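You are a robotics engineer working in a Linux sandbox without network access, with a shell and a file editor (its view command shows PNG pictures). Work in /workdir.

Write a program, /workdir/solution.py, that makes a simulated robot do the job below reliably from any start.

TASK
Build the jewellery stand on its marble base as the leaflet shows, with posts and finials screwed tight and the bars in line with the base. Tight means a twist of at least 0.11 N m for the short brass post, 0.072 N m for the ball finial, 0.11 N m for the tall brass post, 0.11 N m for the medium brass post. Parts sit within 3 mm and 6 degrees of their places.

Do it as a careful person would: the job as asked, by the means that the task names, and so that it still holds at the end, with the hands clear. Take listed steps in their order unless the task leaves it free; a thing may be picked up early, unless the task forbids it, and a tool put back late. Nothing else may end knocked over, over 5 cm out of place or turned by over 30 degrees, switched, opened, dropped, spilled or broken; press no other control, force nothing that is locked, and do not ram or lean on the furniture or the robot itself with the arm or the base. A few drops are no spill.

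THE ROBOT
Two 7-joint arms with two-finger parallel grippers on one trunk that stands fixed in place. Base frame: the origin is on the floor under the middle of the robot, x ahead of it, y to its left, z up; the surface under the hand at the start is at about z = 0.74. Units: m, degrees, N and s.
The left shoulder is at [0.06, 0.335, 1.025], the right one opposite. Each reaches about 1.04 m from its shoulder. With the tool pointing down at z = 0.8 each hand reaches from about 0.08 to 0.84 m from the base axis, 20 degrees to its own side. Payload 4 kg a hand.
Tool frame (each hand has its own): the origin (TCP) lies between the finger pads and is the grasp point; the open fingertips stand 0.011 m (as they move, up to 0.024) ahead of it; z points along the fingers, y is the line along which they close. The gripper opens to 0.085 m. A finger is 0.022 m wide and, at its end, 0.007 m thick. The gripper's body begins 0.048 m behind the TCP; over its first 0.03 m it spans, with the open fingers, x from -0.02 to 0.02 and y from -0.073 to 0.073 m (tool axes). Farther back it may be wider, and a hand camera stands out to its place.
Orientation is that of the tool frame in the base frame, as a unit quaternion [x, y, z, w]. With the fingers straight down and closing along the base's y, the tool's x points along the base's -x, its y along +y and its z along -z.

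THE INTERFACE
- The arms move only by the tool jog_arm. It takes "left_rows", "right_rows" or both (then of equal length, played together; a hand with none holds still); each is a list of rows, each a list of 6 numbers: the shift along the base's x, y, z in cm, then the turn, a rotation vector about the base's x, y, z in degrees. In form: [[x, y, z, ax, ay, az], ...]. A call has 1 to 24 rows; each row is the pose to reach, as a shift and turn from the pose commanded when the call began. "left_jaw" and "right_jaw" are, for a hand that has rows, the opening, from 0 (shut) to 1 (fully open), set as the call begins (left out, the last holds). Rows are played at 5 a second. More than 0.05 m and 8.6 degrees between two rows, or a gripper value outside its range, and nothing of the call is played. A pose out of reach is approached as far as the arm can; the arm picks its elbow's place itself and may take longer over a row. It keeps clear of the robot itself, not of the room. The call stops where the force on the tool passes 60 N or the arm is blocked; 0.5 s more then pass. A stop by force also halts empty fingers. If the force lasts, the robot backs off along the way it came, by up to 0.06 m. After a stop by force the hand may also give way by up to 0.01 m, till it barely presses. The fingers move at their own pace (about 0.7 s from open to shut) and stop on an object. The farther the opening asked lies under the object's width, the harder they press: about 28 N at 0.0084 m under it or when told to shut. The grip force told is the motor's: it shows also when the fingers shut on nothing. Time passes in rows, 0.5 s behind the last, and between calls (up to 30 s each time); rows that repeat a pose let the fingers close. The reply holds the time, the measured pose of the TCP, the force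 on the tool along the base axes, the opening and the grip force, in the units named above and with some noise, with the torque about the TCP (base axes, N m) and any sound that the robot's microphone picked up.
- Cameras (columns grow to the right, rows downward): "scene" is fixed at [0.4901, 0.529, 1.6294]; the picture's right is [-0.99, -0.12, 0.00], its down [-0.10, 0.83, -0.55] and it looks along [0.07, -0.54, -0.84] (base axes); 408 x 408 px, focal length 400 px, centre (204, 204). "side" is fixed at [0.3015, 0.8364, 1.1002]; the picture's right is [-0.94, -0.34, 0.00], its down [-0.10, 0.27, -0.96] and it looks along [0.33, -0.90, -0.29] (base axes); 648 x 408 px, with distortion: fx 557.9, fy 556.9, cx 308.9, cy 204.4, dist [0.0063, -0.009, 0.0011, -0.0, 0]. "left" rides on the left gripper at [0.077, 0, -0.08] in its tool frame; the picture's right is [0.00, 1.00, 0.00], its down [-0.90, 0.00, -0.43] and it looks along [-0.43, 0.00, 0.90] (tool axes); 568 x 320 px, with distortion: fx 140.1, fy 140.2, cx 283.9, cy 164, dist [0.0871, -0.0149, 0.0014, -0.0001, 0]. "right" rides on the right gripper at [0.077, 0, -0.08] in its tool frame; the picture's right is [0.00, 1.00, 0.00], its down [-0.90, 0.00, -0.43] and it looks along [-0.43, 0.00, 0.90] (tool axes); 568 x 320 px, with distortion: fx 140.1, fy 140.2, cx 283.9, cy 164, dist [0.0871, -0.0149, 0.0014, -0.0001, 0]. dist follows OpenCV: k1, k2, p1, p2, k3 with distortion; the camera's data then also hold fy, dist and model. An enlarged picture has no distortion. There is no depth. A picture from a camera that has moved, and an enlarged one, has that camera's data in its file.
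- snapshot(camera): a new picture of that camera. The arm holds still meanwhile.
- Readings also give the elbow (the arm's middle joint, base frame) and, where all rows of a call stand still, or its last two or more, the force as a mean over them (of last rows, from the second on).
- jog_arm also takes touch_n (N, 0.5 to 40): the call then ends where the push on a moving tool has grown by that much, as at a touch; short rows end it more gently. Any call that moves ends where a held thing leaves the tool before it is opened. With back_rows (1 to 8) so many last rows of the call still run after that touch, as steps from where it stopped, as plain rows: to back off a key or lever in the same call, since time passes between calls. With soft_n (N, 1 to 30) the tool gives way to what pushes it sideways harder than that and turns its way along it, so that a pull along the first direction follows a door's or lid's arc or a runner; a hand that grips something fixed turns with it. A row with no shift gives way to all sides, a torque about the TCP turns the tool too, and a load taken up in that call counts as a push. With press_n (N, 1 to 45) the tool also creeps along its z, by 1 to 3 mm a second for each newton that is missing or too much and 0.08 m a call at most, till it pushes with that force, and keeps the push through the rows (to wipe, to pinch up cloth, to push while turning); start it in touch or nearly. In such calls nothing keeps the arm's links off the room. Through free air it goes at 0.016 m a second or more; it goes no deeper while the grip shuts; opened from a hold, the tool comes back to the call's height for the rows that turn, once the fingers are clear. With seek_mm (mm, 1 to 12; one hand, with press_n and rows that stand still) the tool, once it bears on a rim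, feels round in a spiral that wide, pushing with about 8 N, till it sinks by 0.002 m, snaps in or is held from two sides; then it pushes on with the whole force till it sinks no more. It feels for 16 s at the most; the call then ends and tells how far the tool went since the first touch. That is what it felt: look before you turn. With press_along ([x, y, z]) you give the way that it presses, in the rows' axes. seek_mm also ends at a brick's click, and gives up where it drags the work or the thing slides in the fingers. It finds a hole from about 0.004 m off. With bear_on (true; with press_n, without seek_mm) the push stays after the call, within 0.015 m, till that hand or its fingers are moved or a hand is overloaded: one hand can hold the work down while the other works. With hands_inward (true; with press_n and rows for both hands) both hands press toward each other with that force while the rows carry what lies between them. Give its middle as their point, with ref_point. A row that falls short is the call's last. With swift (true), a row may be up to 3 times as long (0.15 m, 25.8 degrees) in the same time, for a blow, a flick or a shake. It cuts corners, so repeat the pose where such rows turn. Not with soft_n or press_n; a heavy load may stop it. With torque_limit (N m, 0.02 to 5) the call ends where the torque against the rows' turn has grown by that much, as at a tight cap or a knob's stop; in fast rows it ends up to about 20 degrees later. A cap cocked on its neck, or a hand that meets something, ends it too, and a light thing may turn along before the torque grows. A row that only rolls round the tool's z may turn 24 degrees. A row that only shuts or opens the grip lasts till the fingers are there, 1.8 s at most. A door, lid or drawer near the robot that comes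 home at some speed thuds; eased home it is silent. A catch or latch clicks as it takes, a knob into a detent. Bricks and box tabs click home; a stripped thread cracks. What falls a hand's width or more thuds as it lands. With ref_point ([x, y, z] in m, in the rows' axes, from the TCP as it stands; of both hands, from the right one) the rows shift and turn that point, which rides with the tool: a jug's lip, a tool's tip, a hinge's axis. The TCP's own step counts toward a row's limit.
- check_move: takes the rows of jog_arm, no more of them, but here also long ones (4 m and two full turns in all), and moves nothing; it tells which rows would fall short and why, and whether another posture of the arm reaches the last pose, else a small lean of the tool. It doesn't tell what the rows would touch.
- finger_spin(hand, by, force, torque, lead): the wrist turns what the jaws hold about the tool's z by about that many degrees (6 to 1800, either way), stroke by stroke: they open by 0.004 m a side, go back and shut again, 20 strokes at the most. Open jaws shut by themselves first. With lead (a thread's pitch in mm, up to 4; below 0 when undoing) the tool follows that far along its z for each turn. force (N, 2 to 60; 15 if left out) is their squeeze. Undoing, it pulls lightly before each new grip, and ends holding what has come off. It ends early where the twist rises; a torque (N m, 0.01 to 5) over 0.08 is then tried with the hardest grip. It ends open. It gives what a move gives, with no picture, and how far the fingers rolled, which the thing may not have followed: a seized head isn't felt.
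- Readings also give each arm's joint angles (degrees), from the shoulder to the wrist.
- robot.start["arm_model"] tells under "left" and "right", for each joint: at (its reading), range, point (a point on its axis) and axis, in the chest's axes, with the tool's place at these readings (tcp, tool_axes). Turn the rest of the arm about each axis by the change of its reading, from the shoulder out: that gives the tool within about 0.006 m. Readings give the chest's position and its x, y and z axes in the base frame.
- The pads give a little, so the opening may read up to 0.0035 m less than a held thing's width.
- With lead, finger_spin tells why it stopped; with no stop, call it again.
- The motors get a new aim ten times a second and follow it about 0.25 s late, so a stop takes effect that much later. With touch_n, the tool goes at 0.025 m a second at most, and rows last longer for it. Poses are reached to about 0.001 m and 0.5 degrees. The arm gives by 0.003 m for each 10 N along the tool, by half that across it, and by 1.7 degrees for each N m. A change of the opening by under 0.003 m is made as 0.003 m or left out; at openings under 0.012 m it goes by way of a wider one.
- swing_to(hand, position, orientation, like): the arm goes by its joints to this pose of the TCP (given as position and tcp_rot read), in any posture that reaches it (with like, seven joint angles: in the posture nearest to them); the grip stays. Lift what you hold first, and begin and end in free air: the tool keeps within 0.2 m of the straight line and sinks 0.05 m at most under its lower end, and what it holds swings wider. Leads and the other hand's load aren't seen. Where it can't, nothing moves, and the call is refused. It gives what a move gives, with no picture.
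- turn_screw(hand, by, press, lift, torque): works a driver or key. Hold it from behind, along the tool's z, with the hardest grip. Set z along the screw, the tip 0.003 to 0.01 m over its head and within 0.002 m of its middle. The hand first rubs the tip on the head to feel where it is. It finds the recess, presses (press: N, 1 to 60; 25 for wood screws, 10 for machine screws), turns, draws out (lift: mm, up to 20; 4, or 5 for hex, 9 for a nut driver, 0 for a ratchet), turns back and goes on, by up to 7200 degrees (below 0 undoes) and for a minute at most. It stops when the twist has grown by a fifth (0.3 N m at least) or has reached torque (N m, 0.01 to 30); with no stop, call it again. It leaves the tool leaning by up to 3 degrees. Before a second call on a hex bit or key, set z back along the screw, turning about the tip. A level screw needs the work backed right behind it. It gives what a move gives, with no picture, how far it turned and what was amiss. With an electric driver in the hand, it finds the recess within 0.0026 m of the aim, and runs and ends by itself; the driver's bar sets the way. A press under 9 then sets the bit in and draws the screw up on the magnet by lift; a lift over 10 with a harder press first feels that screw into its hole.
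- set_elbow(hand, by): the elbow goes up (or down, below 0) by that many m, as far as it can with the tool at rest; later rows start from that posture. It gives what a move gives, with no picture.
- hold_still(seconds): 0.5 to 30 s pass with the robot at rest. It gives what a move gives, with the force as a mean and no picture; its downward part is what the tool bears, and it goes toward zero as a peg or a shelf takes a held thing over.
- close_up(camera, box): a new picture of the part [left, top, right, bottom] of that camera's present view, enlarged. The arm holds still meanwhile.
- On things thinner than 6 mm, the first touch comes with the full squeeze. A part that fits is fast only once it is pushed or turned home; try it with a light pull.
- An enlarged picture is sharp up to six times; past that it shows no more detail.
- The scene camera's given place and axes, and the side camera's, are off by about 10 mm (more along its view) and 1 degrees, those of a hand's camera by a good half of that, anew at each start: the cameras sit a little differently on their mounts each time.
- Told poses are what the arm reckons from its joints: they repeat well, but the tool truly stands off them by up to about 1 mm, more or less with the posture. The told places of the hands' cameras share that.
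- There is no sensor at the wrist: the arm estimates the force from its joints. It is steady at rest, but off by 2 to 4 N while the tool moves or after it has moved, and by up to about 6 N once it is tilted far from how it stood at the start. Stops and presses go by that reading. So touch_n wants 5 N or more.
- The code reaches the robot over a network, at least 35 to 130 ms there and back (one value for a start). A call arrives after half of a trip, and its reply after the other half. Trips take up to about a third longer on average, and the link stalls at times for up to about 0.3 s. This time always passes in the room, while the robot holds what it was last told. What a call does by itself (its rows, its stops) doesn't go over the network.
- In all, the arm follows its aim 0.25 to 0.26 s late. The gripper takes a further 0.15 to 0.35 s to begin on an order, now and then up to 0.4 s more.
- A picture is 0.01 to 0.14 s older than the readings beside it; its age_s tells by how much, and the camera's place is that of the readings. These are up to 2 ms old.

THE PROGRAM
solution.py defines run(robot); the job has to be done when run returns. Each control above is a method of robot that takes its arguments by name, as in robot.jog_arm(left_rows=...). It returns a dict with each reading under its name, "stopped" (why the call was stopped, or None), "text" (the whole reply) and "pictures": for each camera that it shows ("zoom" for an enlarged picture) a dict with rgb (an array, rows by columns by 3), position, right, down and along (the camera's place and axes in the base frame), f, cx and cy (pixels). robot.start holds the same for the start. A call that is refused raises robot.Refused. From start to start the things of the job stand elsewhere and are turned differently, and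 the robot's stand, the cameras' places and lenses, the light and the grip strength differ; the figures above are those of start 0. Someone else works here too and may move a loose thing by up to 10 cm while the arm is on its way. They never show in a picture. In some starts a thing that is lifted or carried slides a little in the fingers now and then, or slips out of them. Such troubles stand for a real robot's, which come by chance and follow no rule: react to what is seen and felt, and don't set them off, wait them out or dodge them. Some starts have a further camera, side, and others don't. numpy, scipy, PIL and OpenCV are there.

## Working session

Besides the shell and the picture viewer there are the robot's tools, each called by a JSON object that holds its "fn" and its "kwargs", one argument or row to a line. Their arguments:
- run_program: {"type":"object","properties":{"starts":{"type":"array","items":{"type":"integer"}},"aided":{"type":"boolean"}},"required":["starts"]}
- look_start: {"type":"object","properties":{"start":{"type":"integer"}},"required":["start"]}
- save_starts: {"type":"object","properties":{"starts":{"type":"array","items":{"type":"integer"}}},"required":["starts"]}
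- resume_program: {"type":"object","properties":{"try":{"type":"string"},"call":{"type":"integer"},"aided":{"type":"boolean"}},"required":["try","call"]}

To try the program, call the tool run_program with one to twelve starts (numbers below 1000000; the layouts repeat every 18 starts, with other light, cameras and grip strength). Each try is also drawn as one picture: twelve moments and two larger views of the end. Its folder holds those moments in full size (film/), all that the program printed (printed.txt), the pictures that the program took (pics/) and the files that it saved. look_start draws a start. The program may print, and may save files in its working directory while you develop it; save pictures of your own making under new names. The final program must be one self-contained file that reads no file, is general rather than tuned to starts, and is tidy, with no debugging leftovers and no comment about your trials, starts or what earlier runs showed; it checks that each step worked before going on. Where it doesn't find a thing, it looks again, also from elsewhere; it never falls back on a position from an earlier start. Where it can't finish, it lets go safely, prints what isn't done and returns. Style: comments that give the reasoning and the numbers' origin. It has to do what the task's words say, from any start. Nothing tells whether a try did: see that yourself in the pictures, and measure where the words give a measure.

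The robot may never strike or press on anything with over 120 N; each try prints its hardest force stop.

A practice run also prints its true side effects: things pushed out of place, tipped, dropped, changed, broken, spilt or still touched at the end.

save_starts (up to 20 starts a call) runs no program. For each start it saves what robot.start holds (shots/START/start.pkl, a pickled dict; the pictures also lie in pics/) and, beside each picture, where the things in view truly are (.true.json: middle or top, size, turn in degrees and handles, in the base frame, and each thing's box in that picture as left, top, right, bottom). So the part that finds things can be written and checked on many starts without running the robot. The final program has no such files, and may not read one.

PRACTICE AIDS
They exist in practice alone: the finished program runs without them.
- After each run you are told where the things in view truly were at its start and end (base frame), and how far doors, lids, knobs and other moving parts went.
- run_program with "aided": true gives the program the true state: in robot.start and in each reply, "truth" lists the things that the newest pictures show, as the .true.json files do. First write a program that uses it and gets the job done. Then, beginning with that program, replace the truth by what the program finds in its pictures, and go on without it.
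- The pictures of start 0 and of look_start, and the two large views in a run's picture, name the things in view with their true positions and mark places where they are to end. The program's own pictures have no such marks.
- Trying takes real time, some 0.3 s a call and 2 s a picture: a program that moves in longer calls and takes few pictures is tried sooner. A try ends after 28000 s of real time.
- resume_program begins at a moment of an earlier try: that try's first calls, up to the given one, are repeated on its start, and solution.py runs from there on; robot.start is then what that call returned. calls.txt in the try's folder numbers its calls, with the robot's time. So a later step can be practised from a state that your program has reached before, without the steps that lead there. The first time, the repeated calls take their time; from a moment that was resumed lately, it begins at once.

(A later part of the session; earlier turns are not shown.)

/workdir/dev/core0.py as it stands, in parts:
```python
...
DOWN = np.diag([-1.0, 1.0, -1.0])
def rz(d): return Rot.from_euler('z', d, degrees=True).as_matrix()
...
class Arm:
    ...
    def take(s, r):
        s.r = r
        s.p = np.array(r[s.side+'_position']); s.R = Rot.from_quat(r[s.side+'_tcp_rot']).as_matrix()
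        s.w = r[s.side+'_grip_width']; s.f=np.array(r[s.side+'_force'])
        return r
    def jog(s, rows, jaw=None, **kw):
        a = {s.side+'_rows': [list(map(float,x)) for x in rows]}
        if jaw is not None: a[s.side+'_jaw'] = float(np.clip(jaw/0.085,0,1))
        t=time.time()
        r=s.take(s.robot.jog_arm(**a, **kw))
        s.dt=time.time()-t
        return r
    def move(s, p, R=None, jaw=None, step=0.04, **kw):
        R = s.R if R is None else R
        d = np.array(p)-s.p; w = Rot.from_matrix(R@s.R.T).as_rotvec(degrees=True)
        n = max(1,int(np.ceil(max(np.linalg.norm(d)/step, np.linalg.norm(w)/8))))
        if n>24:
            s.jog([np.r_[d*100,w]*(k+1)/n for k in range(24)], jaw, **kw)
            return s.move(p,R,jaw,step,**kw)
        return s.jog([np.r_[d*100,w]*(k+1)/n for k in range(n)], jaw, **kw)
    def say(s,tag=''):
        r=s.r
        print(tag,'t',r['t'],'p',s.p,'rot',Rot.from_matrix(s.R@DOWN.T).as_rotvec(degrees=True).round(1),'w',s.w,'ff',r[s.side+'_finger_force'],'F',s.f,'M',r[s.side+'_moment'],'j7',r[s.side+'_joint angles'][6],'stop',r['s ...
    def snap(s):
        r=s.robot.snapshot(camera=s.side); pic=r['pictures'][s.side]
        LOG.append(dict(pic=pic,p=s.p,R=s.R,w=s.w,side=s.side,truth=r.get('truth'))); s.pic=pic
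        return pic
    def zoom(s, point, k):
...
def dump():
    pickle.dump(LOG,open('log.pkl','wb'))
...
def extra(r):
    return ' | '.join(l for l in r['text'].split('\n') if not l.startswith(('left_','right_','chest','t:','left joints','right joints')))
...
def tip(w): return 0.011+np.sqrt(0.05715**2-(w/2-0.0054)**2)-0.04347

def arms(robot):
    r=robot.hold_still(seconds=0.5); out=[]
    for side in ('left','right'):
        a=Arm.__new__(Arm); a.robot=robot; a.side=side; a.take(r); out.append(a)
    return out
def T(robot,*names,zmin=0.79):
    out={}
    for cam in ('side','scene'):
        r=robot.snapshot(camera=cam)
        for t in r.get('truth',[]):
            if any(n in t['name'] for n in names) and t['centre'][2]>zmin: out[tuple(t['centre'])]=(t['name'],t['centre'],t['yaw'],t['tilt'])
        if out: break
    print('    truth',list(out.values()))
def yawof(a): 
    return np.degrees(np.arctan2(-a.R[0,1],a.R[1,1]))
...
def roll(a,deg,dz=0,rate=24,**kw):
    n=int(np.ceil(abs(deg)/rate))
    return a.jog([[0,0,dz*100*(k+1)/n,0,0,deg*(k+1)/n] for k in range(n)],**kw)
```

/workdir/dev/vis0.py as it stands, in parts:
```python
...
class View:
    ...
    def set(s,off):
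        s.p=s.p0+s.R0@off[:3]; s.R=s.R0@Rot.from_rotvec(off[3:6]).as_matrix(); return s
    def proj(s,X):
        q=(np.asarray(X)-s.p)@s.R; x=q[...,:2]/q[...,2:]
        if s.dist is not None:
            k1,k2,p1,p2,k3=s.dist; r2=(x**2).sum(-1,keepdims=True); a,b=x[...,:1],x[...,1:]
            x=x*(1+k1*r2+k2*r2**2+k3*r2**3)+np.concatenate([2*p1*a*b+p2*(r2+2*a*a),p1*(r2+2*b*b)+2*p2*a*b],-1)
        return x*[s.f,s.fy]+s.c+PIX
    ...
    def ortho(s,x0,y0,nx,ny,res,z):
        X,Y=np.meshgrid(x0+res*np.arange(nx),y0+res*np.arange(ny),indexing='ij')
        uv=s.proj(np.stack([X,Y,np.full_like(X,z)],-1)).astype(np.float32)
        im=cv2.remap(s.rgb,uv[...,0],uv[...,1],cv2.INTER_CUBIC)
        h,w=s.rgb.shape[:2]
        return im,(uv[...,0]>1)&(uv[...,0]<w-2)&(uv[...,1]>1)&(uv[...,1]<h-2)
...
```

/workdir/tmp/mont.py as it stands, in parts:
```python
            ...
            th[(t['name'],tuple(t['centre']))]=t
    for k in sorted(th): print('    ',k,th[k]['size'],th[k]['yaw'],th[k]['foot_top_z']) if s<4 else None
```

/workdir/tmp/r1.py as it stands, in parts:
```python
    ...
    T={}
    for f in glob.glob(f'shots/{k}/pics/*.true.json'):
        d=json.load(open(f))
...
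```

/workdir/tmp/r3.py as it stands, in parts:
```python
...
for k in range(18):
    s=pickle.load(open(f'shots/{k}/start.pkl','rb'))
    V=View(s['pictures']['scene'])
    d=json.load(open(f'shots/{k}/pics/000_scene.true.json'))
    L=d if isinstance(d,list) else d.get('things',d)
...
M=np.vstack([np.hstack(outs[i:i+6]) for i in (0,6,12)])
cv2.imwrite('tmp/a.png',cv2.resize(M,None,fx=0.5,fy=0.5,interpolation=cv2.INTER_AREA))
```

{"fn": "resume_program", "kwargs": {
  "try": "006_start0",
  "call": 72,
  "aided": true
}}

```text
start 0: the program ran to its end; ended at 327 s after 135 calls; force stops 0; side effects: none; picture: runs/014_start0/film.png
truly, at the start (base frame, m): brass collar middle [0.537, 0.35, 0.75], turned -90.0 degrees; walnut bar middle [0.508, -0.27, 0.761], turned -90.0 degrees; brass collar middle [0.537, 0.29, 0.75], turned -90.0 degrees; walnut bar middle [0.555, -0.27, 0.761], turned -90.0 degrees; brass collar middle [0.537, 0.23, 0.75], turned -90.0 degrees; walnut bar middle [0.602, -0.27, 0.761], turned -90.0 degrees; ring cone middle [0.654, -0.33, 0.773], turned -90.0 degrees; ring cone middle [0.654, -0.21, 0.773], turned -90.0 degrees; ring cone middle [0.67, -0.28, 0.773], turned -68.0 degrees; trinket pot middle [0.725, -0.315, 0.758], turned -90.0 degrees; trinket pot lid middle [0.725, -0.225, 0.758], turned -90.0 degrees; short brass post middle [0.702, 0.29, 0.785], turned -90.0 degrees; ball finial middle [0.617, 0.35, 0.757], turned -90.0 degrees; tall brass post middle [0.702, 0.23, 0.82], turned -90.0 degrees; ball finial middle [0.617, 0.29, 0.757], turned -90.0 degrees; medium brass post middle [0.702, 0.35, 0.803], turned -90.0 degrees
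truly, at the end (base frame, m): brass collar middle [0.613, -0.097, 0.765], turned -90.0 degrees; walnut bar middle [0.508, -0.27, 0.761], turned -90.0 degrees; brass collar middle [0.613, 0.011, 0.765], turned -90.0 degrees; walnut bar middle [0.555, -0.27, 0.761], turned -90.0 degrees; brass collar middle [0.612, 0.117, 0.765], turned -91.0 degrees; walnut bar middle [0.602, -0.27, 0.761], turned -90.0 degrees; ring cone middle [0.654, -0.33, 0.773], turned -90.0 degrees; ring cone middle [0.654, -0.21, 0.773], turned -90.0 degrees; ring cone middle [0.67, -0.28, 0.773], turned -68.0 degrees; trinket pot middle [0.725, -0.315, 0.758], turned -90.0 degrees; short brass post middle [0.612, 0.117, 0.81], turned -8.0 degrees; ball finial middle [0.617, 0.35, 0.757], turned -90.0 degrees; tall brass post middle [0.702, 0.23, 0.82], turned -90.0 degrees; ball finial middle [0.617, 0.29, 0.757], turned -90.0 degrees; medium brass post middle [0.702, 0.35, 0.803], turned -90.0 degrees; ball finial middle [0.617, 0.23, 0.757], turned -90.0 degrees
26 mm ff 28.2 0.016 first 0.16 rest 0.07 F [-2.9  1.8  2.1] [([0.612, 0.117, 0.81], -5.0, 0)] 
26 mm ff 27.2 0.016 first 0.08 rest 0.02 F [-4.3  0.6  0.1] [([0.612, 0.117, 0.81], -6.0, 0)] 
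26 mm ff 28.2 0.016 first -0.21 rest -0.17 F [-3.  -1.   1.1] [([0.612, 0.117, 0.81], -6.0, 0)] 
8 mm ff 27.9 0.016 first 0.00 rest 0.00 F [-1.9 -0.7 -0.3] [([0.612, 0.117, 0.81], -6.0, 0)] 
8 mm ff 28.3 0.016 first 0.13 rest 0.07 F [-0.6 -0.5  0. ] [([0.612, 0.117, 0.81], -6.0, 0)] 
8 mm ff 28.1 0.016 first 0.05 rest -0.06 F [ 0.2 -0.2  0.2] [([0.612, 0.117, 0.81], -6.0, 0)] 
16 mm ff 27.4 0.016 first 0.03 rest -0.04 F [-0.3  1.4  0.3] [([0.612, 0.117, 0.81], -6.0, 0)] 
16 mm ff 26.9 0.016 first 0.00 rest -0.05 F [-1.4  1.5  1.7] [([0.612, 0.117, 0.81], -6.0, 0)] 
44 mm ff 27.8 0.016 first 0.21 rest 0.14 F [-0.9 -2.6  0. ] [([0.612, 0.117, 0.81], -7.0, 0)] 
44 mm ff 27.7 0.016 first 0.15 rest 0.12 F [-2.6 -0.9 -0.2] [([0.612, 0.117, 0.81], -7.0, 0)] 
44 mm ff 27.9 0.016 first 0.23 rest 0.05 F [ 2.2  3.1 -0.1] [([0.612, 0.117, 0.81], -7.0, 0)] 
side push ff 27.3 0.016 first 0.10 rest 0.07 F [-5.   4.3  2. ] [([0.612, 0.117, 0.81], -7.0, 0)] 
side push ff 27.7 0.016 first 0.07 rest 0.11 F [-4.5  4.6  1.9] [([0.612, 0.117, 0.81], -7.0, 0)] 
tilt x ff 28.0 0.016 first -0.02 rest -0.03 F [ 2.6 -1.1 -0.4] [([0.612, 0.117, 0.81], -7.0, 0)] 
tilt x ff 27.3 0.016 first 0.16 rest 0.14 F [ 2.1 -2.2  1.1] [([0.612, 0.117, 0.81], -7.0, 0)] 
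slow ff 27.9 0.016 first 0.19 rest 0.15 F [1.3 0.5 0.2] [([0.612, 0.117, 0.81], -7.0, 0)] 
slow ff 28.1 0.016 first 0.13 rest 0.04 F [-0.1 -0.1  0.1] [([0.612, 0.117, 0.81], -8.0, 0)] 
saw ff 28.1 0.016 first 0.19 rest 0.10 F [ 3.  -0.8  0.1] [([0.612, 0.117, 0.81], -8.0, 0)] 
saw ff 27.9 0.016 first 0.14 rest 0.21 F [-0.6 -1.4  0.8] [([0.612, 0.117, 0.81], -8.0, 0)]
```

```bash
cd /workdir; cat runs/014_start0/printed.txt | cut -c1-240
```

```text
26 mm ff 28.2 0.016 first 0.16 rest 0.07 F [-2.9  1.8  2.1] [([0.612, 0.117, 0.81], -5.0, 0)] 
26 mm ff 27.2 0.016 first 0.08 rest 0.02 F [-4.3  0.6  0.1] [([0.612, 0.117, 0.81], -6.0, 0)] 
26 mm ff 28.2 0.016 first -0.21 rest -0.17 F [-3.  -1.   1.1] [([0.612, 0.117, 0.81], -6.0, 0)] 
8 mm ff 27.9 0.016 first 0.00 rest 0.00 F [-1.9 -0.7 -0.3] [([0.612, 0.117, 0.81], -6.0, 0)] 
8 mm ff 28.3 0.016 first 0.13 rest 0.07 F [-0.6 -0.5  0. ] [([0.612, 0.117, 0.81], -6.0, 0)] 
8 mm ff 28.1 0.016 first 0.05 rest -0.06 F [ 0.2 -0.2  0.2] [([0.612, 0.117, 0.81], -6.0, 0)] 
16 mm ff 27.4 0.016 first 0.03 rest -0.04 F [-0.3  1.4  0.3] [([0.612, 0.117, 0.81], -6.0, 0)] 
16 mm ff 26.9 0.016 first 0.00 rest -0.05 F [-1.4  1.5  1.7] [([0.612, 0.117, 0.81], -6.0, 0)] 
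44 mm ff 27.8 0.016 first 0.21 rest 0.14 F [-0.9 -2.6  0. ] [([0.612, 0.117, 0.81], -7.0, 0)] 
44 mm ff 27.7 0.016 first 0.15 rest 0.12 F [-2.6 -0.9 -0.2] [([0.612, 0.117, 0.81], -7.0, 0)] 
44 mm ff 27.9 0.016 first 0.23 rest 0.05 F [ 2.2  3.1 -0.1] [([0.612, 0.117, 0.81], -7.0, 0)] 
side push ff 27.3 0.016 first 0.10 rest 0.07 F [-5.   4.3  2. ] [([0.612, 0.117, 0.81], -7.0, 0)] 
side push ff 27.7 0.016 first 0.07 rest 0.11 F [-4.5  4.6  1.9] [([0.612, 0.117, 0.81], -7.0, 0)] 
tilt x ff 28.0 0.016 first -0.02 rest -0.03 F [ 2.6 -1.1 -0.4] [([0.612, 0.117, 0.81], -7.0, 0)] 
tilt x ff 27.3 0.016 first 0.16 rest 0.14 F [ 2.1 -2.2  1.1] [([0.612, 0.117, 0.81], -7.0, 0)] 
slow ff 27.9 0.016 first 0.19 rest 0.15 F [1.3 0.5 0.2] [([0.612, 0.117, 0.81], -7.0, 0)] 
slow ff 28.1 0.016 first 0.13 rest 0.04 F [-0.1 -0.1  0.1] [([0.612, 0.117, 0.81], -8.0, 0)] 
saw ff 28.1 0.016 first 0.19 rest 0.10 F [ 3.  -0.8  0.1] [([0.612, 0.117, 0.81], -8.0, 0)] 
saw ff 27.9 0.016 first 0.14 rest 0.21 F [-0.6 -1.4  0.8] [([0.612, 0.117, 0.81], -8.0, 0)] 
```

```bash
cd /workdir && cat > dev/e11.py <<'E'
def TT(robot,y,tag=''):
    out={}
    for cam in ('side',):
        r=robot.snapshot(camera=cam)
        for t in r.get('truth',[]):
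            if abs(t['centre'][1]-y)<0.01 and t['centre'][2]>0.79: out[tuple(t['centre'])]=(t['name'],t['centre'],t['yaw'],t['tilt'])
    print(tag,'    truth',list(out.values()))
def run(robot):
    L,R=arms(robot)
    S=[np.array([0.6126,0.0106+d]) for d in (0.1076,0,-0.1076)]
    s=S[1]; z=0.9504
    L.move([0.55,0.2,0.98],rz(220)@DOWN); L.move([*s,0.98],rz(310)@DOWN); L.move([*s,z],step=0.02)
    for i in range(3):
        L.jog([[0]*6],jaw=0.0); roll(L,-310,-0.00086); z-=0.00086
        L.jog([[0]*6],jaw=0.031); roll(L,302); L.move([*s,z],rz(310)@DOWN)
    L.jog([[0]*6],jaw=0.0); roll(L,-220); print(extra(L.r)); TT(robot,s[1],'tight')
    L.jog([[0]*6],jaw=0.06); L.move([*s,0.97],rz(90)@DOWN); L.snap(); L.zoom([*s,0.914],3)
    zb=0.902+tip(0.018); q=s+[0,0.026]
    L.move([*q,0.97],rz(90)@DOWN); L.move([*q,zb],step=0.02); L.say('at'); TT(robot,s[1])
    L.jog([[0]*6]*2,jaw=0.016); L.say('squared'); TT(robot,s[1])
    L.jog([[0]*6],jaw=0.03); TT(robot,s[1],'open'); L.jog([[0]*6],jaw=0.016)
    for d in (15,-30,15):
        ref=np.array([*s,L.p[2]])-L.p
        n=int(abs(d)/5); L.jog([[0,0,0,0,0,d*(k+1)/n] for k in range(n)],ref_point=list(map(float,ref))); L.say(f'turned {d}'); print(extra(L.r)); TT(robot,s[1])
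    L.jog([[0]*6],jaw=0.04); L.move([*q,0.97]); L.move([*s,0.97],rz(200)@DOWN); L.move([*s,z]); L.jog([[0]*6]*2,jaw=0.0)
    for i in range(7):
        L.jog([[0,0,0.2,0,0,0]]); L.say('pull')
    L.jog([[0]*6],jaw=0.031); L.say('open'); L.move([*s,z],rz(300)@DOWN)
    for i in range(6):
        L.jog([[0]*6]*2,jaw=0.0); roll(L,-48); print(extra(L.r)); L.jog([[0]*6],jaw=0.031); TT(robot,s[1],'crank')
    L.move([*s,0.99]); L.move([0.5,0.35,1.0],rz(90)@DOWN)
    dump()
E
cat dev/core0.py dev/e11.py > solution.py
```

```text
(no output)
```

{"fn": "resume_program", "kwargs": {
  "try": "011_start0",
  "call": 316,
  "aided": true
}}

```text
start 0: the program ran to its end; ended at 685 s after 80 calls; force stops 0; side effects: none; picture: runs/015_start0/film.png
truly, at the start (base frame, m): brass collar middle [0.537, 0.35, 0.75], turned -90.0 degrees; walnut bar middle [0.508, -0.27, 0.761], turned -90.0 degrees; brass collar middle [0.537, 0.29, 0.75], turned -90.0 degrees; walnut bar middle [0.555, -0.27, 0.761], turned -90.0 degrees; brass collar middle [0.537, 0.23, 0.75], turned -90.0 degrees; walnut bar middle [0.602, -0.27, 0.761], turned -90.0 degrees; ring cone middle [0.654, -0.33, 0.773], turned -90.0 degrees; ring cone middle [0.654, -0.21, 0.773], turned -90.0 degrees; ring cone middle [0.67, -0.28, 0.773], turned -68.0 degrees; trinket pot middle [0.725, -0.315, 0.758], turned -90.0 degrees; trinket pot lid middle [0.725, -0.225, 0.758], turned -90.0 degrees; short brass post middle [0.702, 0.29, 0.785], turned -90.0 degrees; ball finial middle [0.617, 0.35, 0.757], turned -90.0 degrees; tall brass post middle [0.702, 0.23, 0.82], turned -90.0 degrees; ball finial middle [0.617, 0.29, 0.757], turned -90.0 degrees; medium brass post middle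 [0.702, 0.35, 0.803], turned -90.0 degrees
truly, at the end (base frame, m): brass collar middle [0.613, -0.097, 0.765], turned -90.0 degrees; walnut bar middle [0.613, -0.097, 0.875], turned -90.0 degrees; brass collar middle [0.613, 0.011, 0.765], turned -90.0 degrees; walnut bar middle [0.612, 0.011, 0.91], turned -93.0 degrees; brass collar middle [0.612, 0.117, 0.765], turned -90.0 degrees; walnut bar middle [0.612, 0.117, 0.84], turned -90.0 degrees; ring cone middle [0.654, -0.33, 0.773], turned -90.0 degrees; ring cone middle [0.654, -0.21, 0.773], turned -90.0 degrees; ring cone middle [0.67, -0.28, 0.773], turned -68.0 degrees; trinket pot middle [0.725, -0.315, 0.758], turned -90.0 degrees; trinket pot lid middle [0.725, -0.225, 0.758], turned -90.0 degrees; short brass post middle [0.612, 0.117, 0.81], turned -3.0 degrees; ball finial middle [0.612, 0.117, 0.858], turned 89.0 degrees; tall brass post middle [0.612, 0.01, 0.845], turned 98.0 degrees; ball finial middle [0.612, 0.01, 0.926], turned 85.0 degrees; medium brass post middle [0.612, -0.097, 0.828], turned -111.0 degrees
.1 89.8] w 0.0192 ff 15.6 F [ 5.2  1.2 -0.8] M [-0.3, -0.17, -0.34] j7 40.5 stop None

     truth [('walnut bar', [0.612, 0.011, 0.91], -93.0, 0), ('tall brass post', [0.612, 0.01, 0.845], 98.0, 0), ('ball finial', [0.612, 0.01, 0.926], 100.0, 0)]
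pull t 647.0 p [0.6128 0.011  0.9479] rot [  -0.2   -0.  -160.2] w 0.0212 ff 27.6 F [ 2.3  0.1 -4. ] M [-0.2, 0.38, -0.16] j7 -62.7 stop None
pull t 647.8 p [0.6128 0.011  0.9479] rot [  -0.2   -0.  -160.2] w 0.0212 ff 27.7 F [ 2.1  0.3 -9.3] M [-0.21, 0.38, -0.16] j7 -62.7 stop None
pull t 648.5 p [0.6129 0.011  0.9479] rot [  -0.3   -0.  -160.2] w 0.0212 ff 27.9 F [  1.8   0.4 -14. ] M [-0.19, 0.4, -0.14] j7 -62.6 stop None
pull t 649.3 p [0.6129 0.011  0.9479] rot [  -0.5    0.2 -160.2] w 0.0212 ff 28.6 F [  1.7   0.5 -16.7] M [-0.17, 0.41, -0.14] j7 -62.6 stop None
pull t 650.1 p [0.6128 0.011  0.948 ] rot [  -0.7    0.3 -160.2] w 0.0212 ff 28.1 F [  2.    0.2 -17.3] M [-0.16, 0.4, -0.15] j7 -62.5 stop None
pull t 650.8 p [0.6125 0.011  0.9483] rot [  -0.8    0.3 -160.2] w 0.0212 ff 27.7 F [  1.3  -0.2 -17.6] M [-0.08, 0.25, -0.14] j7 -62.4 stop None
pull t 651.6 p [0.6119 0.0109 0.9488] rot [  -1.1    0.3 -160.2] w 0.0212 ff 27.8 F [  0.8  -0.5 -17.3] M [-0.19, 0.16, -0.15] j7 -62.4 stop None
open t 653.2 p [0.611  0.0105 0.9496] rot [  -0.8    0.2 -160.1] w 0.0308 ff 0.0 F [-0.5  0.5  1.1] M [0.04, 0.05, -0.13] j7 -62.5 stop None

crank     truth [('walnut bar', [0.612, 0.011, 0.91], -93.0, 0), ('tall brass post', [0.612, 0.01, 0.845], 98.0, 0), ('ball finial', [0.612, 0.01, 0.926], 89.0, 0)]

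crank     truth [('walnut bar', [0.612, 0.011, 0.91], -93.0, 0), ('tall brass post', [0.612, 0.01, 0.845], 98.0, 0), ('ball finial', [0.612, 0.01, 0.926], 87.0, 0)]

crank     truth [('walnut bar', [0.612, 0.011, 0.91], -93.0, 0), ('tall brass post', [0.612, 0.01, 0.845], 98.0, 0), ('ball finial', [0.612, 0.01, 0.926], 86.0, 0)]
stopped in row 2 (left hand): the held thing left the tool; the commanded pose is now the measured one
crank     truth [('walnut bar', [0.612, 0.011, 0.91], -93.0, 0), ('tall brass post', [0.612, 0.01, 0.845], 98.0, 0), ('ball finial', [0.612, 0.01, 0.926], 85.0, 0)]

crank     truth [('walnut bar', [0.612, 0.011, 0.91], -93.0, 0), ('tall brass post', [0.612, 0.01, 0.845], 98.0, 0), ('ball finial', [0.612, 0.01, 0.926], 85.0, 0)]

crank     truth [('walnut bar', [0.612, 0.011, 0.91], -93.0, 0), ('tall brass post', [0.612, 0.01, 0.845], 98.0, 0), ('ball finial', [0.612, 0.01, 0.926], 85.0, 0)]
```

```bash
cd /workdir; cat runs/015_start0/printed.txt | cut -c1-240
```

```text
tight     truth [('walnut bar', [0.612, 0.011, 0.91], -108.0, 0), ('tall brass post', [0.612, 0.01, 0.845], 106.0, 0), ('ball finial', [0.612, 0.01, 0.926], 86.0, 0)]
at t 627.5 p [0.6125 0.0365 0.9259] rot [ 0.  -0.1 90.2] w 0.06 ff 0.0 F [ 1.2  1.2 -1.8] M [-0.12, 0.44, -0.15] j7 40.4 stop None
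     truth [('walnut bar', [0.612, 0.011, 0.91], -108.0, 0), ('tall brass post', [0.612, 0.01, 0.845], 106.0, 0), ('ball finial', [0.612, 0.01, 0.926], 86.0, 0)]
squared t 630.2 p [0.6131 0.0368 0.9273] rot [ 0.1 -0.1 90.3] w 0.018 ff 16.3 F [2.4 2.7 1.4] M [0.01, 0.09, 0.09] j7 40.5 stop None
     truth [('walnut bar', [0.612, 0.011, 0.91], -90.0, 0), ('tall brass post', [0.612, 0.01, 0.845], 106.0, 0), ('ball finial', [0.612, 0.01, 0.926], 104.0, 0)]
open     truth [('walnut bar', [0.612, 0.011, 0.91], -90.0, 0), ('tall brass post', [0.612, 0.01, 0.845], 106.0, 0), ('ball finial', [0.612, 0.01, 0.926], 104.0, 0)]
turned 15 t 634.0 p [0.6067 0.035  0.9259] rot [ -0.1  -0.1 105.1] w 0.018 ff 18.5 F [ 4.  -0.3  0.4] M [0.1, 0.43, -0.19] j7 25.1 stop None

     truth [('walnut bar', [0.612, 0.011, 0.91], -75.0, 0), ('tall brass post', [0.612, 0.01, 0.845], 115.0, 0), ('ball finial', [0.612, 0.01, 0.926], 118.0, 0)]
turned -30 t 636.3 p [0.6169 0.0352 0.9257] rot [ 0.5  0.  75.6] w 0.02 ff 18.0 F [-4.   2.8  1.6] M [-0.12, 0.17, 0.17] j7 55.2 stop None

     truth [('walnut bar', [0.612, 0.011, 0.91], -99.0, 0), ('tall brass post', [0.612, 0.01, 0.845], 93.0, 0), ('ball finial', [0.612, 0.01, 0.926], 95.0, 0)]
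turned 15 t 638.0 p [0.6141 0.0347 0.9257] rot [-0.3 -0.1 89.8] w 0.0192 ff 15.6 F [ 5.2  1.2 -0.8] M [-0.3, -0.17, -0.34] j7 40.5 stop None

     truth [('walnut bar', [0.612, 0.011, 0.91], -93.0, 0), ('tall brass post', [0.612, 0.01, 0.845], 98.0, 0), ('ball finial', [0.612, 0.01, 0.926], 100.0, 0)]
pull t 647.0 p [0.6128 0.011  0.9479] rot [  -0.2   -0.  -160.2] w 0.0212 ff 27.6 F [ 2.3  0.1 -4. ] M [-0.2, 0.38, -0.16] j7 -62.7 stop None
pull t 647.8 p [0.6128 0.011  0.9479] rot [  -0.2   -0.  -160.2] w 0.0212 ff 27.7 F [ 2.1  0.3 -9.3] M [-0.21, 0.38, -0.16] j7 -62.7 stop None
pull t 648.5 p [0.6129 0.011  0.9479] rot [  -0.3   -0.  -160.2] w 0.0212 ff 27.9 F [  1.8   0.4 -14. ] M [-0.19, 0.4, -0.14] j7 -62.6 stop None
pull t 649.3 p [0.6129 0.011  0.9479] rot [  -0.5    0.2 -160.2] w 0.0212 ff 28.6 F [  1.7   0.5 -16.7] M [-0.17, 0.41, -0.14] j7 -62.6 stop None
pull t 650.1 p [0.6128 0.011  0.948 ] rot [  -0.7    0.3 -160.2] w 0.0212 ff 28.1 F [  2.    0.2 -17.3] M [-0.16, 0.4, -0.15] j7 -62.5 stop None
pull t 650.8 p [0.6125 0.011  0.9483] rot [  -0.8    0.3 -160.2] w 0.0212 ff 27.7 F [  1.3  -0.2 -17.6] M [-0.08, 0.25, -0.14] j7 -62.4 stop None
pull t 651.6 p [0.6119 0.0109 0.9488] rot [  -1.1    0.3 -160.2] w 0.0212 ff 27.8 F [  0.8  -0.5 -17.3] M [-0.19, 0.16, -0.15] j7 -62.4 stop None
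open t 653.2 p [0.611  0.0105 0.9496] rot [  -0.8    0.2 -160.1] w 0.0308 ff 0.0 F [-0.5  0.5  1.1] M [0.04, 0.05, -0.13] j7 -62.5 stop None

crank     truth [('walnut bar', [0.612, 0.011, 0.91], -93.0, 0), ('tall brass post', [0.612, 0.01, 0.845], 98.0, 0), ('ball finial', [0.612, 0.01, 0.926], 89.0, 0)]

crank     truth [('walnut bar', [0.612, 0.011, 0.91], -93.0, 0), ('tall brass post', [0.612, 0.01, 0.845], 98.0, 0), ('ball finial', [0.612, 0.01, 0.926], 87.0, 0)]

crank     truth [('walnut bar', [0.612, 0.011, 0.91], -93.0, 0), ('tall brass post', [0.612, 0.01, 0.845], 98.0, 0), ('ball finial', [0.612, 0.01, 0.926], 86.0, 0)]
stopped in row 2 (left hand): the held thing left the tool; the commanded pose is now the measured one
crank     truth [('walnut bar', [0.612, 0.011, 0.91], -93.0, 0), ('tall brass post', [0.612, 0.01, 0.845], 98.0, 0), ('ball finial', [0.612, 0.01, 0.926], 85.0, 0)]

crank     truth [('walnut bar', [0.612, 0.011, 0.91], -93.0, 0), ('tall brass post', [0.612, 0.01, 0.845], 98.0, 0), ('ball finial', [0.612, 0.01, 0.926], 85.0, 0)]

crank     truth [('walnut bar', [0.612, 0.011, 0.91], -93.0, 0), ('tall brass post', [0.612, 0.01, 0.845], 98.0, 0), ('ball finial', [0.612, 0.01, 0.926], 85.0, 0)]
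```

```bash
cd /workdir && cat > dev/e12.py <<'E'
def run(robot):
    L,R=arms(robot)
    S=[np.array([0.6126,0.0106+d]) for d in (0.1076,0,-0.1076)]
    s=S[0]; z=L.p[2]
    L.move([*s,z],rz(220)@DOWN); L.jog([[0]*6],jaw=0.0); roll(L,-40); L.jog([[0]*6],jaw=0.025)
    for tq in (0.11,0.13,0.15,0.17,0.19,0.22,0.26):
        L.move([*s,z],rz(220)@DOWN); t=L.r['t']
        r=L.take(robot.finger_spin(hand='left',by=40,lead=1.0,torque=tq)); print(tq,round(r['t']-t,1),round(yawof(L)),extra(r),[k for k in r if not k.startswith(('left','right','chest'))])
    T(robot,'short')
    L.move([*s,0.95],rz(150)@DOWN)
    r=robot.check_move(left_rows=[[0,0,2,0,0,0],[10,-30,0,0,0,0]]); print(r.keys(),r['text'])
    r=robot.check_move(left_rows=[[0,0,2,0,0,0],[0,10,0,0,0,30]]); print(r['stopped'],r['text'])
    r=robot.check_move(left_rows=[[0,0,0,0,0,100],[0,0,0,0,0,170],[0,0,0,0,0,260]]); print(r['stopped'],r['text'])
    c=np.array([0.7023,0.351]); z=0.745+0.095-0.026+tip(0.016)
    L.move([*c,0.95],rz(90)@DOWN,jaw=0.03); L.move([*c,z],step=0.02); L.jog([[0]*6],jaw=0.0)
    L.move([*c,0.92]); L.move([0.53,0.3,0.92]); L.move([0.53,0.01,0.92]); s=S[1]; zs=z+0.025
    for off in ((0.003,0),(0,0.003),(0.002,0),(0,0.002),(-0.002,0),(0,-0.002),(0.0013,0),(0,0)):
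        q=s+off
        L.move([*q,zs+0.03],rz(130)@DOWN); L.move([*q,zs+0.012]); L.move([*q,zs-0.002],touch_n=6); print(off,'stop at',((L.p-[*s,zs])*1000).round(1),L.f,L.w); T(robot,'medium')
        L.move(L.p+[0,0,0.005],touch_n=6); print('   pull',((L.p-[*s,zs])*1000).round(1),L.f,extra(L.r)); T(robot,'medium')
        if L.r['stopped']: break
    roll(L,-60); L.say('turned')
    L.move(L.p+[0,0,0.005],touch_n=6); print('   pull',((L.p-[*s,zs])*1000).round(1),L.f,extra(L.r)); T(robot,'medium')
    L.jog([[0]*6],jaw=0.03); L.move([*s,0.95]); L.move([0.5,0.3,0.95],rz(90)@DOWN)
    # tracked commands
    r=robot.jog_arm(left_rows=[[0,0,1,0,0,0]]); L.take(robot.hold_still(seconds=1.0)); cmd=L.p.copy(); R0=L.R.copy()
    for rep in range(2):
      for d in ((8,0,0),(0,0,-3),(0,0,-2),(0,0,-1),(0,0,6),(0,-8,0),(0,0,-3),(0.1,0,-2),(0,-0.1,-1),(-0.1,0.1,6),(-8,8,0)):
        n=int(np.ceil(np.linalg.norm(d)/4)); L.jog([np.r_[d,0,0,0]*(k+1)/n for k in range(n)]); cmd+=np.array(d)/100
        a=L.p-cmd; L.take(robot.hold_still(seconds=0.5))
        print(d,(a*1000).round(1),((L.p-cmd)*1000).round(1),Rot.from_matrix(L.R@R0.T).as_rotvec(degrees=True).round(1))
    print(L.r['text'])
E
cat dev/core0.py dev/e12.py > solution.py
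```

```text
(no output)
```

{"fn": "resume_program", "kwargs": {
  "try": "006_start0",
  "call": 72,
  "aided": true
}}

```text
start 0: the program ran to its end; ended at 368 s after 130 calls; force stops 0; side effects: none; picture: runs/016_start0/film.png
truly, at the start (base frame, m): brass collar middle [0.537, 0.35, 0.75], turned -90.0 degrees; walnut bar middle [0.508, -0.27, 0.761], turned -90.0 degrees; brass collar middle [0.537, 0.29, 0.75], turned -90.0 degrees; walnut bar middle [0.555, -0.27, 0.761], turned -90.0 degrees; brass collar middle [0.537, 0.23, 0.75], turned -90.0 degrees; walnut bar middle [0.602, -0.27, 0.761], turned -90.0 degrees; ring cone middle [0.654, -0.33, 0.773], turned -90.0 degrees; ring cone middle [0.654, -0.21, 0.773], turned -90.0 degrees; ring cone middle [0.67, -0.28, 0.773], turned -68.0 degrees; trinket pot middle [0.725, -0.315, 0.758], turned -90.0 degrees; trinket pot lid middle [0.725, -0.225, 0.758], turned -90.0 degrees; short brass post middle [0.702, 0.29, 0.785], turned -90.0 degrees; ball finial middle [0.617, 0.35, 0.757], turned -90.0 degrees; tall brass post middle [0.702, 0.23, 0.82], turned -90.0 degrees; ball finial middle [0.617, 0.29, 0.757], turned -90.0 degrees; medium brass post middle [0.702, 0.35, 0.803], turned -90.0 degrees
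truly, at the end (base frame, m): brass collar middle [0.613, -0.097, 0.765], turned -90.0 degrees; walnut bar middle [0.508, -0.27, 0.761], turned -90.0 degrees; brass collar middle [0.613, 0.011, 0.765], turned -90.0 degrees; walnut bar middle [0.555, -0.27, 0.761], turned -90.0 degrees; brass collar middle [0.612, 0.117, 0.765], turned -90.0 degrees; walnut bar middle [0.602, -0.27, 0.761], turned -90.0 degrees; ring cone middle [0.654, -0.33, 0.773], turned -90.0 degrees; ring cone middle [0.654, -0.21, 0.773], turned -90.0 degrees; ring cone middle [0.67, -0.28, 0.773], turned -68.0 degrees; trinket pot middle [0.725, -0.315, 0.758], turned -90.0 degrees; trinket pot lid middle [0.725, -0.225, 0.758], turned -90.0 degrees; short brass post middle [0.612, 0.117, 0.81], turned -6.0 degrees; ball finial middle [0.617, 0.35, 0.757], turned -90.0 degrees; tall brass post middle [0.702, 0.23, 0.82], turned -90.0 degrees; ball finial middle [0.617, 0.29, 0.757], turned -90.0 degrees; medium brass post middle [0.612, 0.01, 0.828], turned -111.0 degrees
th [('medium brass post', [0.612, 0.01, 0.828], -50.0, 1)]
   pull [0.3 0.1 1.9] [ 0.6  1.6 -0.8] 
    truth [('medium brass post', [0.612, 0.01, 0.831], -50.0, 0)]
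turned t 311.4 p [0.6126 0.011  0.866 ] rot [ 0.   0.4 70. ] w 0.016 ff 27.6 F [ 1.5  0.2 -0.1] M [0.0, 0.18, -0.05] j7 58.0 stop None
   pull [ 0.  -0.7  7.7] [ 1.   1.5 -0.7] 
    truth [('medium brass post', [0.612, 0.009, 0.837], -110.0, 0)]
(8, 0, 0) [0.3 0.1 0.2] [-0.2  0.1  0.3] [-0.   0.   0.1]
(0, 0, -3) [ 0.  -0.6  0.8] [ 0.  -0.5  0.8] [-0.   0.   0.1]
(0, 0, -2) [ 0.3 -0.8  0.3] [ 0.3 -0.2  0. ] [-0.   0.   0.1]
(0, 0, -1) [ 0.4 -0.5  0.2] [ 0.5 -0.2  0.6] [-0.   0.   0.1]
(0, 0, 6) [0.1 0.  0.6] [0.1 0.  0.5] [-0.   0.   0.1]
(0, -8, 0) [-0.1  0.6  0.3] [-0.1  0.5  0.4] [0.3 0.2 0. ]
(0, 0, -3) [-0.5  0.5  0.3] [-0.6  1.1  0.4] [0.3 0.2 0. ]
(0.1, 0, -2) [-0.1 -0.2  0.9] [-0.1 -0.1  0.7] [0.3 0.2 0. ]
(0, -0.1, -1) [ 0.5 -0.8  0.5] [ 0.1 -0.4  0.6] [0.3 0.2 0. ]
(-0.1, 0.1, 6) [0.2 0.  0.8] [ 0.2 -0.1  0.4] [0.3 0.2 0. ]
(-8, 8, 0) [-0.4 -0.4  0.7] [ 0.1 -0.8  0.5] [0.3 0.2 0. ]
(8, 0, 0) [ 0.  -0.5  0.4] [-0.1 -0.1  0.5] [0.3 0.2 0. ]
(0, 0, -3) [ 0.2 -0.9  0.7] [ 0.2 -0.5  1. ] [0.3 0.2 0. ]
(0, 0, -2) [ 0.  -1.1 -0.1] [ 0.  -0.5  0.5] [0.3 0.2 0. ]
(0, 0, -1) [ 0.  -0.7  0.5] [ 0.1 -0.6  0.9] [0.3 0.2 0. ]
(0, 0, 6) [ 0.1 -0.1  0.4] [ 0.1 -0.1  0.4] [0.3 0.2 0. ]
(0, -8, 0) [-0.3  0.   0.1] [-0.3  0.   0.1] [0.3 0.2 0. ]
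(0, 0, -3) [-0.1  0.7  0.8] [-0.2  1.   0.9] [0.3 0.2 0. ]
(0.1, 0, -2) [-0.2 -0.1  1.1] [-0.2  0.   0.9] [0.3 0.2 0. ]
(0, -0.1, -1) [ 0.6 -0.9  1. ] [ 0.6 -0.6  0.7] [0.3 0.2 0. ]
(-0.1, 0.1, 6) [ 0.  -0.2  1. ] [-0.1 -0.1  0.5] [0.3 0.2 0. ]
(-8, 8, 0) [-0.2 -0.2  1. ] [ 0.3 -0.7  0.9] [0.3 0.2 0. ]
t: 368.0
left_position: [0.5001, 0.2998, 0.9607]
left_tcp_rot: [-0.706, 0.708, 0.001, 0.003]
left_force: [0.9, 0.7, 0.2]
left_mean force: [0.95, 0.73, 0.21]
left_moment: [-0.24, 0.31, -0.02]
left_grip_width: 0.03
left_finger_force: 0.0
left_joint angles: [-33.8, 35.8, -61.5, 93.3, 33.3, 71.0, 55.7]
left_elbow: [0.2559, 0.472, 1.3693]
right_position: [0.4495, -0.4504, 1.0299]
right_tcp_rot: [0.0, 1.0, 0.0, 0.0]
right_force: [-0.2, -1.1, 0.8]
right_mean force: [-0.21, -1.12, 0.87]
right_moment: [-0.01, 0.05, -0.01]
right_grip_width: 0.0852
right_finger_force: 0.0
right_joint angles: [-62.1, 29.7, -70.1, 90.8, 28.3, 79.5, 169.2]
right_elbow: [0.146, -0.5141, 1.393]
chest position: [0.0001, -0.0, 1.0248]
chest axes: [[1.0, 0.0, 0.0], [0.0, 1.0, 0.0], [0.0, 0.0, 1.0]]
```

```bash
cd /workdir; cat runs/016_start0/printed.txt | cut -c1-700
```

```text
0.11 11.2 -142 fingers rolled: 1.0 | strokes: 2 | stopped: the twist at the wrist rose to the torque asked for ['stopped', 'text', 't', 'fingers rolled', 'strokes', 'truth', 'pictures']
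0.13 11.7 -147 fingers rolled: 2.0 | strokes: 2 | stopped: the twist at the wrist rose to the torque asked for ['stopped', 'text', 't', 'fingers rolled', 'strokes', 'truth', 'pictures']
0.15 11.6 -152 fingers rolled: 2.0 | strokes: 2 | stopped: the twist at the wrist rose to the torque asked for ['stopped', 'text', 't', 'fingers rolled', 'strokes', 'truth', 'pictures']
0.17 14.6 170 fingers rolled: 40.0 | strokes: 2 ['stopped', 'text', 't', 'fingers rolled', 'strokes', 'truth', 'pictures']
0.19 14.7 166 fingers rolled: 40.0 | strokes: 2 ['stopped', 'text', 't', 'fingers rolled', 'strokes', 'truth', 'pictures']
0.22 6.4 -180 fingers rolled: 40.0 | strokes: 1 ['stopped', 'text', 't', 'fingers rolled', 'strokes', 'truth', 'pictures']
0.26 6.6 180 fingers rolled: 40.0 | strokes: 1 ['stopped', 'text', 't', 'fingers rolled', 'strokes', 'truth', 'pictures']
    truth [('short brass post', [0.612, 0.117, 0.81], -6.0, 0)]
dict_keys(['stopped', 'text', 'left hand would fall short', 'truth', 'pictures']) left hand would fall short: row 2 (row 2: joint 4 at its end (1 is at the shoulder); short by 0.169 m and 0.0 degrees; no clear posture reaches the last pose from here)
None every row is in reach
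None left hand would fall short: row 3 (row 3: joint 6, 7 at its end (1 is at the shoulder); short by 0.001 m and 37.0 degrees; another posture of the arm reaches the last pose)
(0.003, 0) stop at [ 3.6 -0.2  6.6] [-0.8  1.6  0.4] 0.016
    truth [('medium brass post', [0.615, 0.01, 0.835], -51.0, 1)]
   pull [ 3.5 -0.1 11.9] [ 0.   0.9 -1.7] 
    truth [('medium brass post', [0.615, 0.01, 0.84], -51.0, 1)]
(0, 0.003) stop at [0.5 2.6 6.8] [-0.5  2.3  1.3] 0.016
    truth [('medium brass post', [0.612, 0.013, 0.835], -50.0, 2)]
   pull [ 0.5  2.7 11.8] [ 0.7  2.6 -0.8] 
    truth [('medium brass post', [0.612, 0.013, 0.84], -50.0, 2)]
(0.002, 0) stop at [ 1.7 -0.5 -0.2] [0.  1.3 3. ] 0.016
    truth [('medium brass post', [0.613, 0.01, 0.828], -50.0, 2)]
   pull [ 1.9 -0.3  2.9] [ 1.1  0.6 -0.5] 
    truth [('medium brass post', [0.613, 0.01, 0.831], -50.0, 1)]
(0, 0.002) stop at [ 0.4  1.3 -0.2] [-0.3 -0.1  2.4] 0.016
    truth [('medium brass post', [0.612, 0.011, 0.828], -51.0, 0)]
   pull [0.4 1.5 3.3] [ 0.4  1.6 -1.5] 
    truth [('medium brass post', [0.612, 0.011, 0.832], -51.0, 0)]
(-0.002, 0) stop at [-2.2 -0.6  6.5] [-0.3  1.1  1. ] 0.016
    truth [('medium brass post', [0.609, 0.01, 0.835], -50.0, 1)]
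   pull [-1.9 -0.1 11.6] [ 0.3  0.4 -0.3] 
    truth [('medium brass post', [0.609, 0.01, 0.84], -50.0, 1)]
(0, -0.002) stop at [ 0.2 -1.3 -0.6] [1.8 4.6 4.2] 0.016
    truth [('medium brass post', [0.612, 0.009, 0.828], -50.0, 1)]
   pull [-0.1 -1.3  0.8] [ 3.2  3.  -1.3] 
    truth [('medium brass post', [0.612, 0.009, 0.829], -50.0, 1)]
(0.0013, 0) stop at [ 1.4 -0.2 -0.5] [0.7 1.6 2.1] 0.016
    truth [('medium brass post', [0.613, 0.01, 0.828], -50.0, 1)]
   pull [ 1.1 -0.8  3.5] [-0.1  1.8 -0.5] 
    truth [('medium brass post', [0.613, 0.009, 0.832], -50.0, 1)]
(0, 0) stop at [ 0.5  0.1 -0.7] [0.2 1.5 3.7] 0.016
    truth [('medium brass post', [0.612, 0.01, 0.828], -50.0, 1)]
   pull [0.3 0.1 1.9] [ 0.6  1.6 -0.8] 
    truth [('medium brass post', [0.612, 0.01, 0.831], -50.0, 0)]
turned t 311.4 p [0.6126 0.011  0.866 ] rot [ 0.   0.4 70. ] w 0.016 ff 27.6 F [ 1.5  0.2 -0.1] M [0.0, 0.18, -0.05] j7 58.0 stop None
   pull [ 0.  -0.7  7.7] [ 1.   1.5 -0.7] 
    truth [('medium brass post', [0.612, 0.009, 0.837], -110.0, 0)]
(8, 0, 0) [0.3 0.1 0.2] [-0.2  0.1  0.3] [-0.   0.   0.1]
(0, 0, -3) [ 0.  -0.6  0.8] [ 0.  -0.5  0.8] [-0.   0.   0.1]
(0, 0, -2) [ 0.3 -0.8  0.3] [ 0.3 -0.2  0. ] [-0.   0.   0.1]
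(0, 0, -1) [ 0.4 -0.5  0.2] [ 0.5 -0.2  0.6] [-0.   0.   0.1]
(0, 0, 6) [0.1 0.  0.6] [0.1 0.  0.5] [-0.   0.   0.1]
(0, -8, 0) [-0.1  0.6  0.3] [-0.1  0.5  0.4] [0.3 0.2 0. ]
(0, 0, -3) [-0.5  0.5  0.3] [-0.6  1.1  0.4] [0.3 0.2 0. ]
(0.1, 0, -2) [-0.1 -0.2  0.9] [-0.1 -0.1  0.7] [0.3 0.2 0. ]
(0, -0.1, -1) [ 0.5 -0.8  0.5] [ 0.1 -0.4  0.6] [0.3 0.2 0. ]
(-0.1, 0.1, 6) [0.2 0.  0.8] [ 0.2 -0.1  0.4] [0.3 0.2 0. ]
(-8, 8, 0) [-0.4 -0.4  0.7] [ 0.1 -0.8  0.5] [0.3 0.2 0. ]
(8, 0, 0) [ 0.  -0.5  0.4] [-0.1 -0.1  0.5] [0.3 0.2 0. ]
(0, 0, -3) [ 0.2 -0.9  0.7] [ 0.2 -0.5  1. ] [0.3 0.2 0. ]
(0, 0, -2) [ 0.  -1.1 -0.1] [ 0.  -0.5  0.5] [0.3 0.2 0. ]
(0, 0, -1) [ 0.  -0.7  0.5] [ 0.1 -0.6  0.9] [0.3 0.2 0. ]
(0, 0, 6) [ 0.1 -0.1  0.4] [ 0.1 -0.1  0.4] [0.3 0.2 0. ]
(0, -8, 0) [-0.3  0.   0.1] [-0.3  0.   0.1] [0.3 0.2 0. ]
(0, 0, -3) [-0.1  0.7  0.8] [-0.2  1.   0.9] [0.3 0.2 0. ]
(0.1, 0, -2) [-0.2 -0.1  1.1] [-0.2  0.   0.9] [0.3 0.2 0. ]
(0, -0.1, -1) [ 0.6 -0.9  1. ] [ 0.6 -0.6  0.7] [0.3 0.2 0. ]
(-0.1, 0.1, 6) [ 0.  -0.2  1. ] [-0.1 -0.1  0.5] [0.3 0.2 0. ]
(-8, 8, 0) [-0.2 -0.2  1. ] [ 0.3 -0.7  0.9] [0.3 0.2 0. ]
t: 368.0
left_position: [0.5001, 0.2998, 0.9607]
left_tcp_rot: [-0.706, 0.708, 0.001, 0.003]
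left_force: [0.9, 0.7, 0.2]
left_mean force: [0.95, 0.73, 0.21]
left_moment: [-0.24, 0.31, -0.02]
left_grip_width: 0.03
left_finger_force: 0.0
left_joint angles: [-33.8, 35.8, -61.5, 93.3, 33.3, 71.0, 55.7]
left_elbow: [0.2559, 0.472, 1.3693]
right_position: [0.4495, -0.4504, 1.0299]
right_tcp_rot: [0.0, 1.0, 0.0, 0.0]
right_force: [-0.2, -1.1, 0.8]
right_mean force: [-0.21, -1.12, 0.87]
right_moment: [-0.01, 0.05, -0.01]
right_grip_width: 0.0852
right_finger_force: 0.0
right_joint angles: [-62.1, 29.7, -70.1, 90.8, 28.3, 79.5, 169.2]
right_elbow: [0.146, -0.5141, 1.393]
chest position: [0.0001, -0.0, 1.0248]
chest axes: [[1.0, 0.0, 0.0], [0.0, 1.0, 0.0], [0.0, 0.0, 1.0]]
```

```bash
cd /workdir && cat > tmp/r4.py <<'E'
import sys; sys.path.insert(0,'dev')
from vis0 import *
import json,glob
outs=[]
for k in (0,2,7,13,10,11):
    s=pickle.load(open(f'shots/{k}/start.pkl','rb'))
    V=View(s['pictures']['scene'])
    L=[t for t in json.load(open(f'shots/{k}/pics/000_scene.true.json'))['things'] if 'box' in t]
    X=np.array([t['centre'] for t in L]); B=np.array([t['box'] for t in L],float); uv=(B[:,:2]+B[:,2:])/2
    f=lambda o:np.r_[(V.set(o).proj(X)+0.5-uv).ravel(),o[:3]/0.01*0.5,o[3:]/0.017*0.5]
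    o=least_squares(f,np.zeros(6),loss='soft_l1').x; V.set(o)
    im,ok=V.ortho(0.40,-0.5,600,1000,0.001,0.74); im=np.ascontiguousarray(im[::-1,::-1,::-1])
    for x in np.arange(0.5,1.0,0.05):
        r=int(599-(x-0.4)*1000); cv2.line(im,(0,r),(999,r),(0,0,255),1); cv2.putText(im,'%.2f'%x,(0,r),0,0.5,(0,0,255))
    for y in np.arange(-0.4,0.5,0.1):
        c=int(999-(y+0.5)*1000); cv2.line(im,(c,0),(c,599),(0,0,255),1); cv2.putText(im,'%.1f'%y,(c,590),0,0.5,(0,0,255))
    cv2.putText(im,str(k),(950,30),0,1,(0,255,255),2)
    outs.append(im)
cv2.imwrite('tmp/a.png',np.vstack([np.hstack(outs[i:i+2]) for i in (0,2,4)]))
for k in range(18):
    T={}
    for f in glob.glob(f'shots/{k}/pics/*.true.json'):
        for t in json.load(open(f))['things']:
            if t['tilt'] or ('bar' in t['name'] and (t['yaw']!=-90 or t['centre'][2]!=0.761)): T[tuple(t['centre'])]=(t['name'],t['centre'],t['yaw'],t['tilt'],t['foot_top_z'],t['size'])
    if T: print(k,list(T.values()))
E
python3 tmp/r4.py
```

```text
1 [('walnut bar', [0.552, -0.323, 0.761], 81.0, 0, [0.751, 0.771], [0.098, 0.018, 0.02])]
2 [('ring cone', [0.749, -0.095, 0.749], -34.0, 104, [0.727, 0.771], [0.026, 0.026, 0.056])]
5 [('walnut bar', [0.55, -0.315, 0.761], 79.0, 0, [0.751, 0.771], [0.098, 0.018, 0.02])]
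7 [('ring cone', [0.749, -0.091, 0.75], -109.0, 104, [0.727, 0.772], [0.026, 0.026, 0.056])]
15 [('walnut bar', [0.648, -0.427, 0.761], -82.0, 0, [0.751, 0.771], [0.098, 0.018, 0.02])]
```

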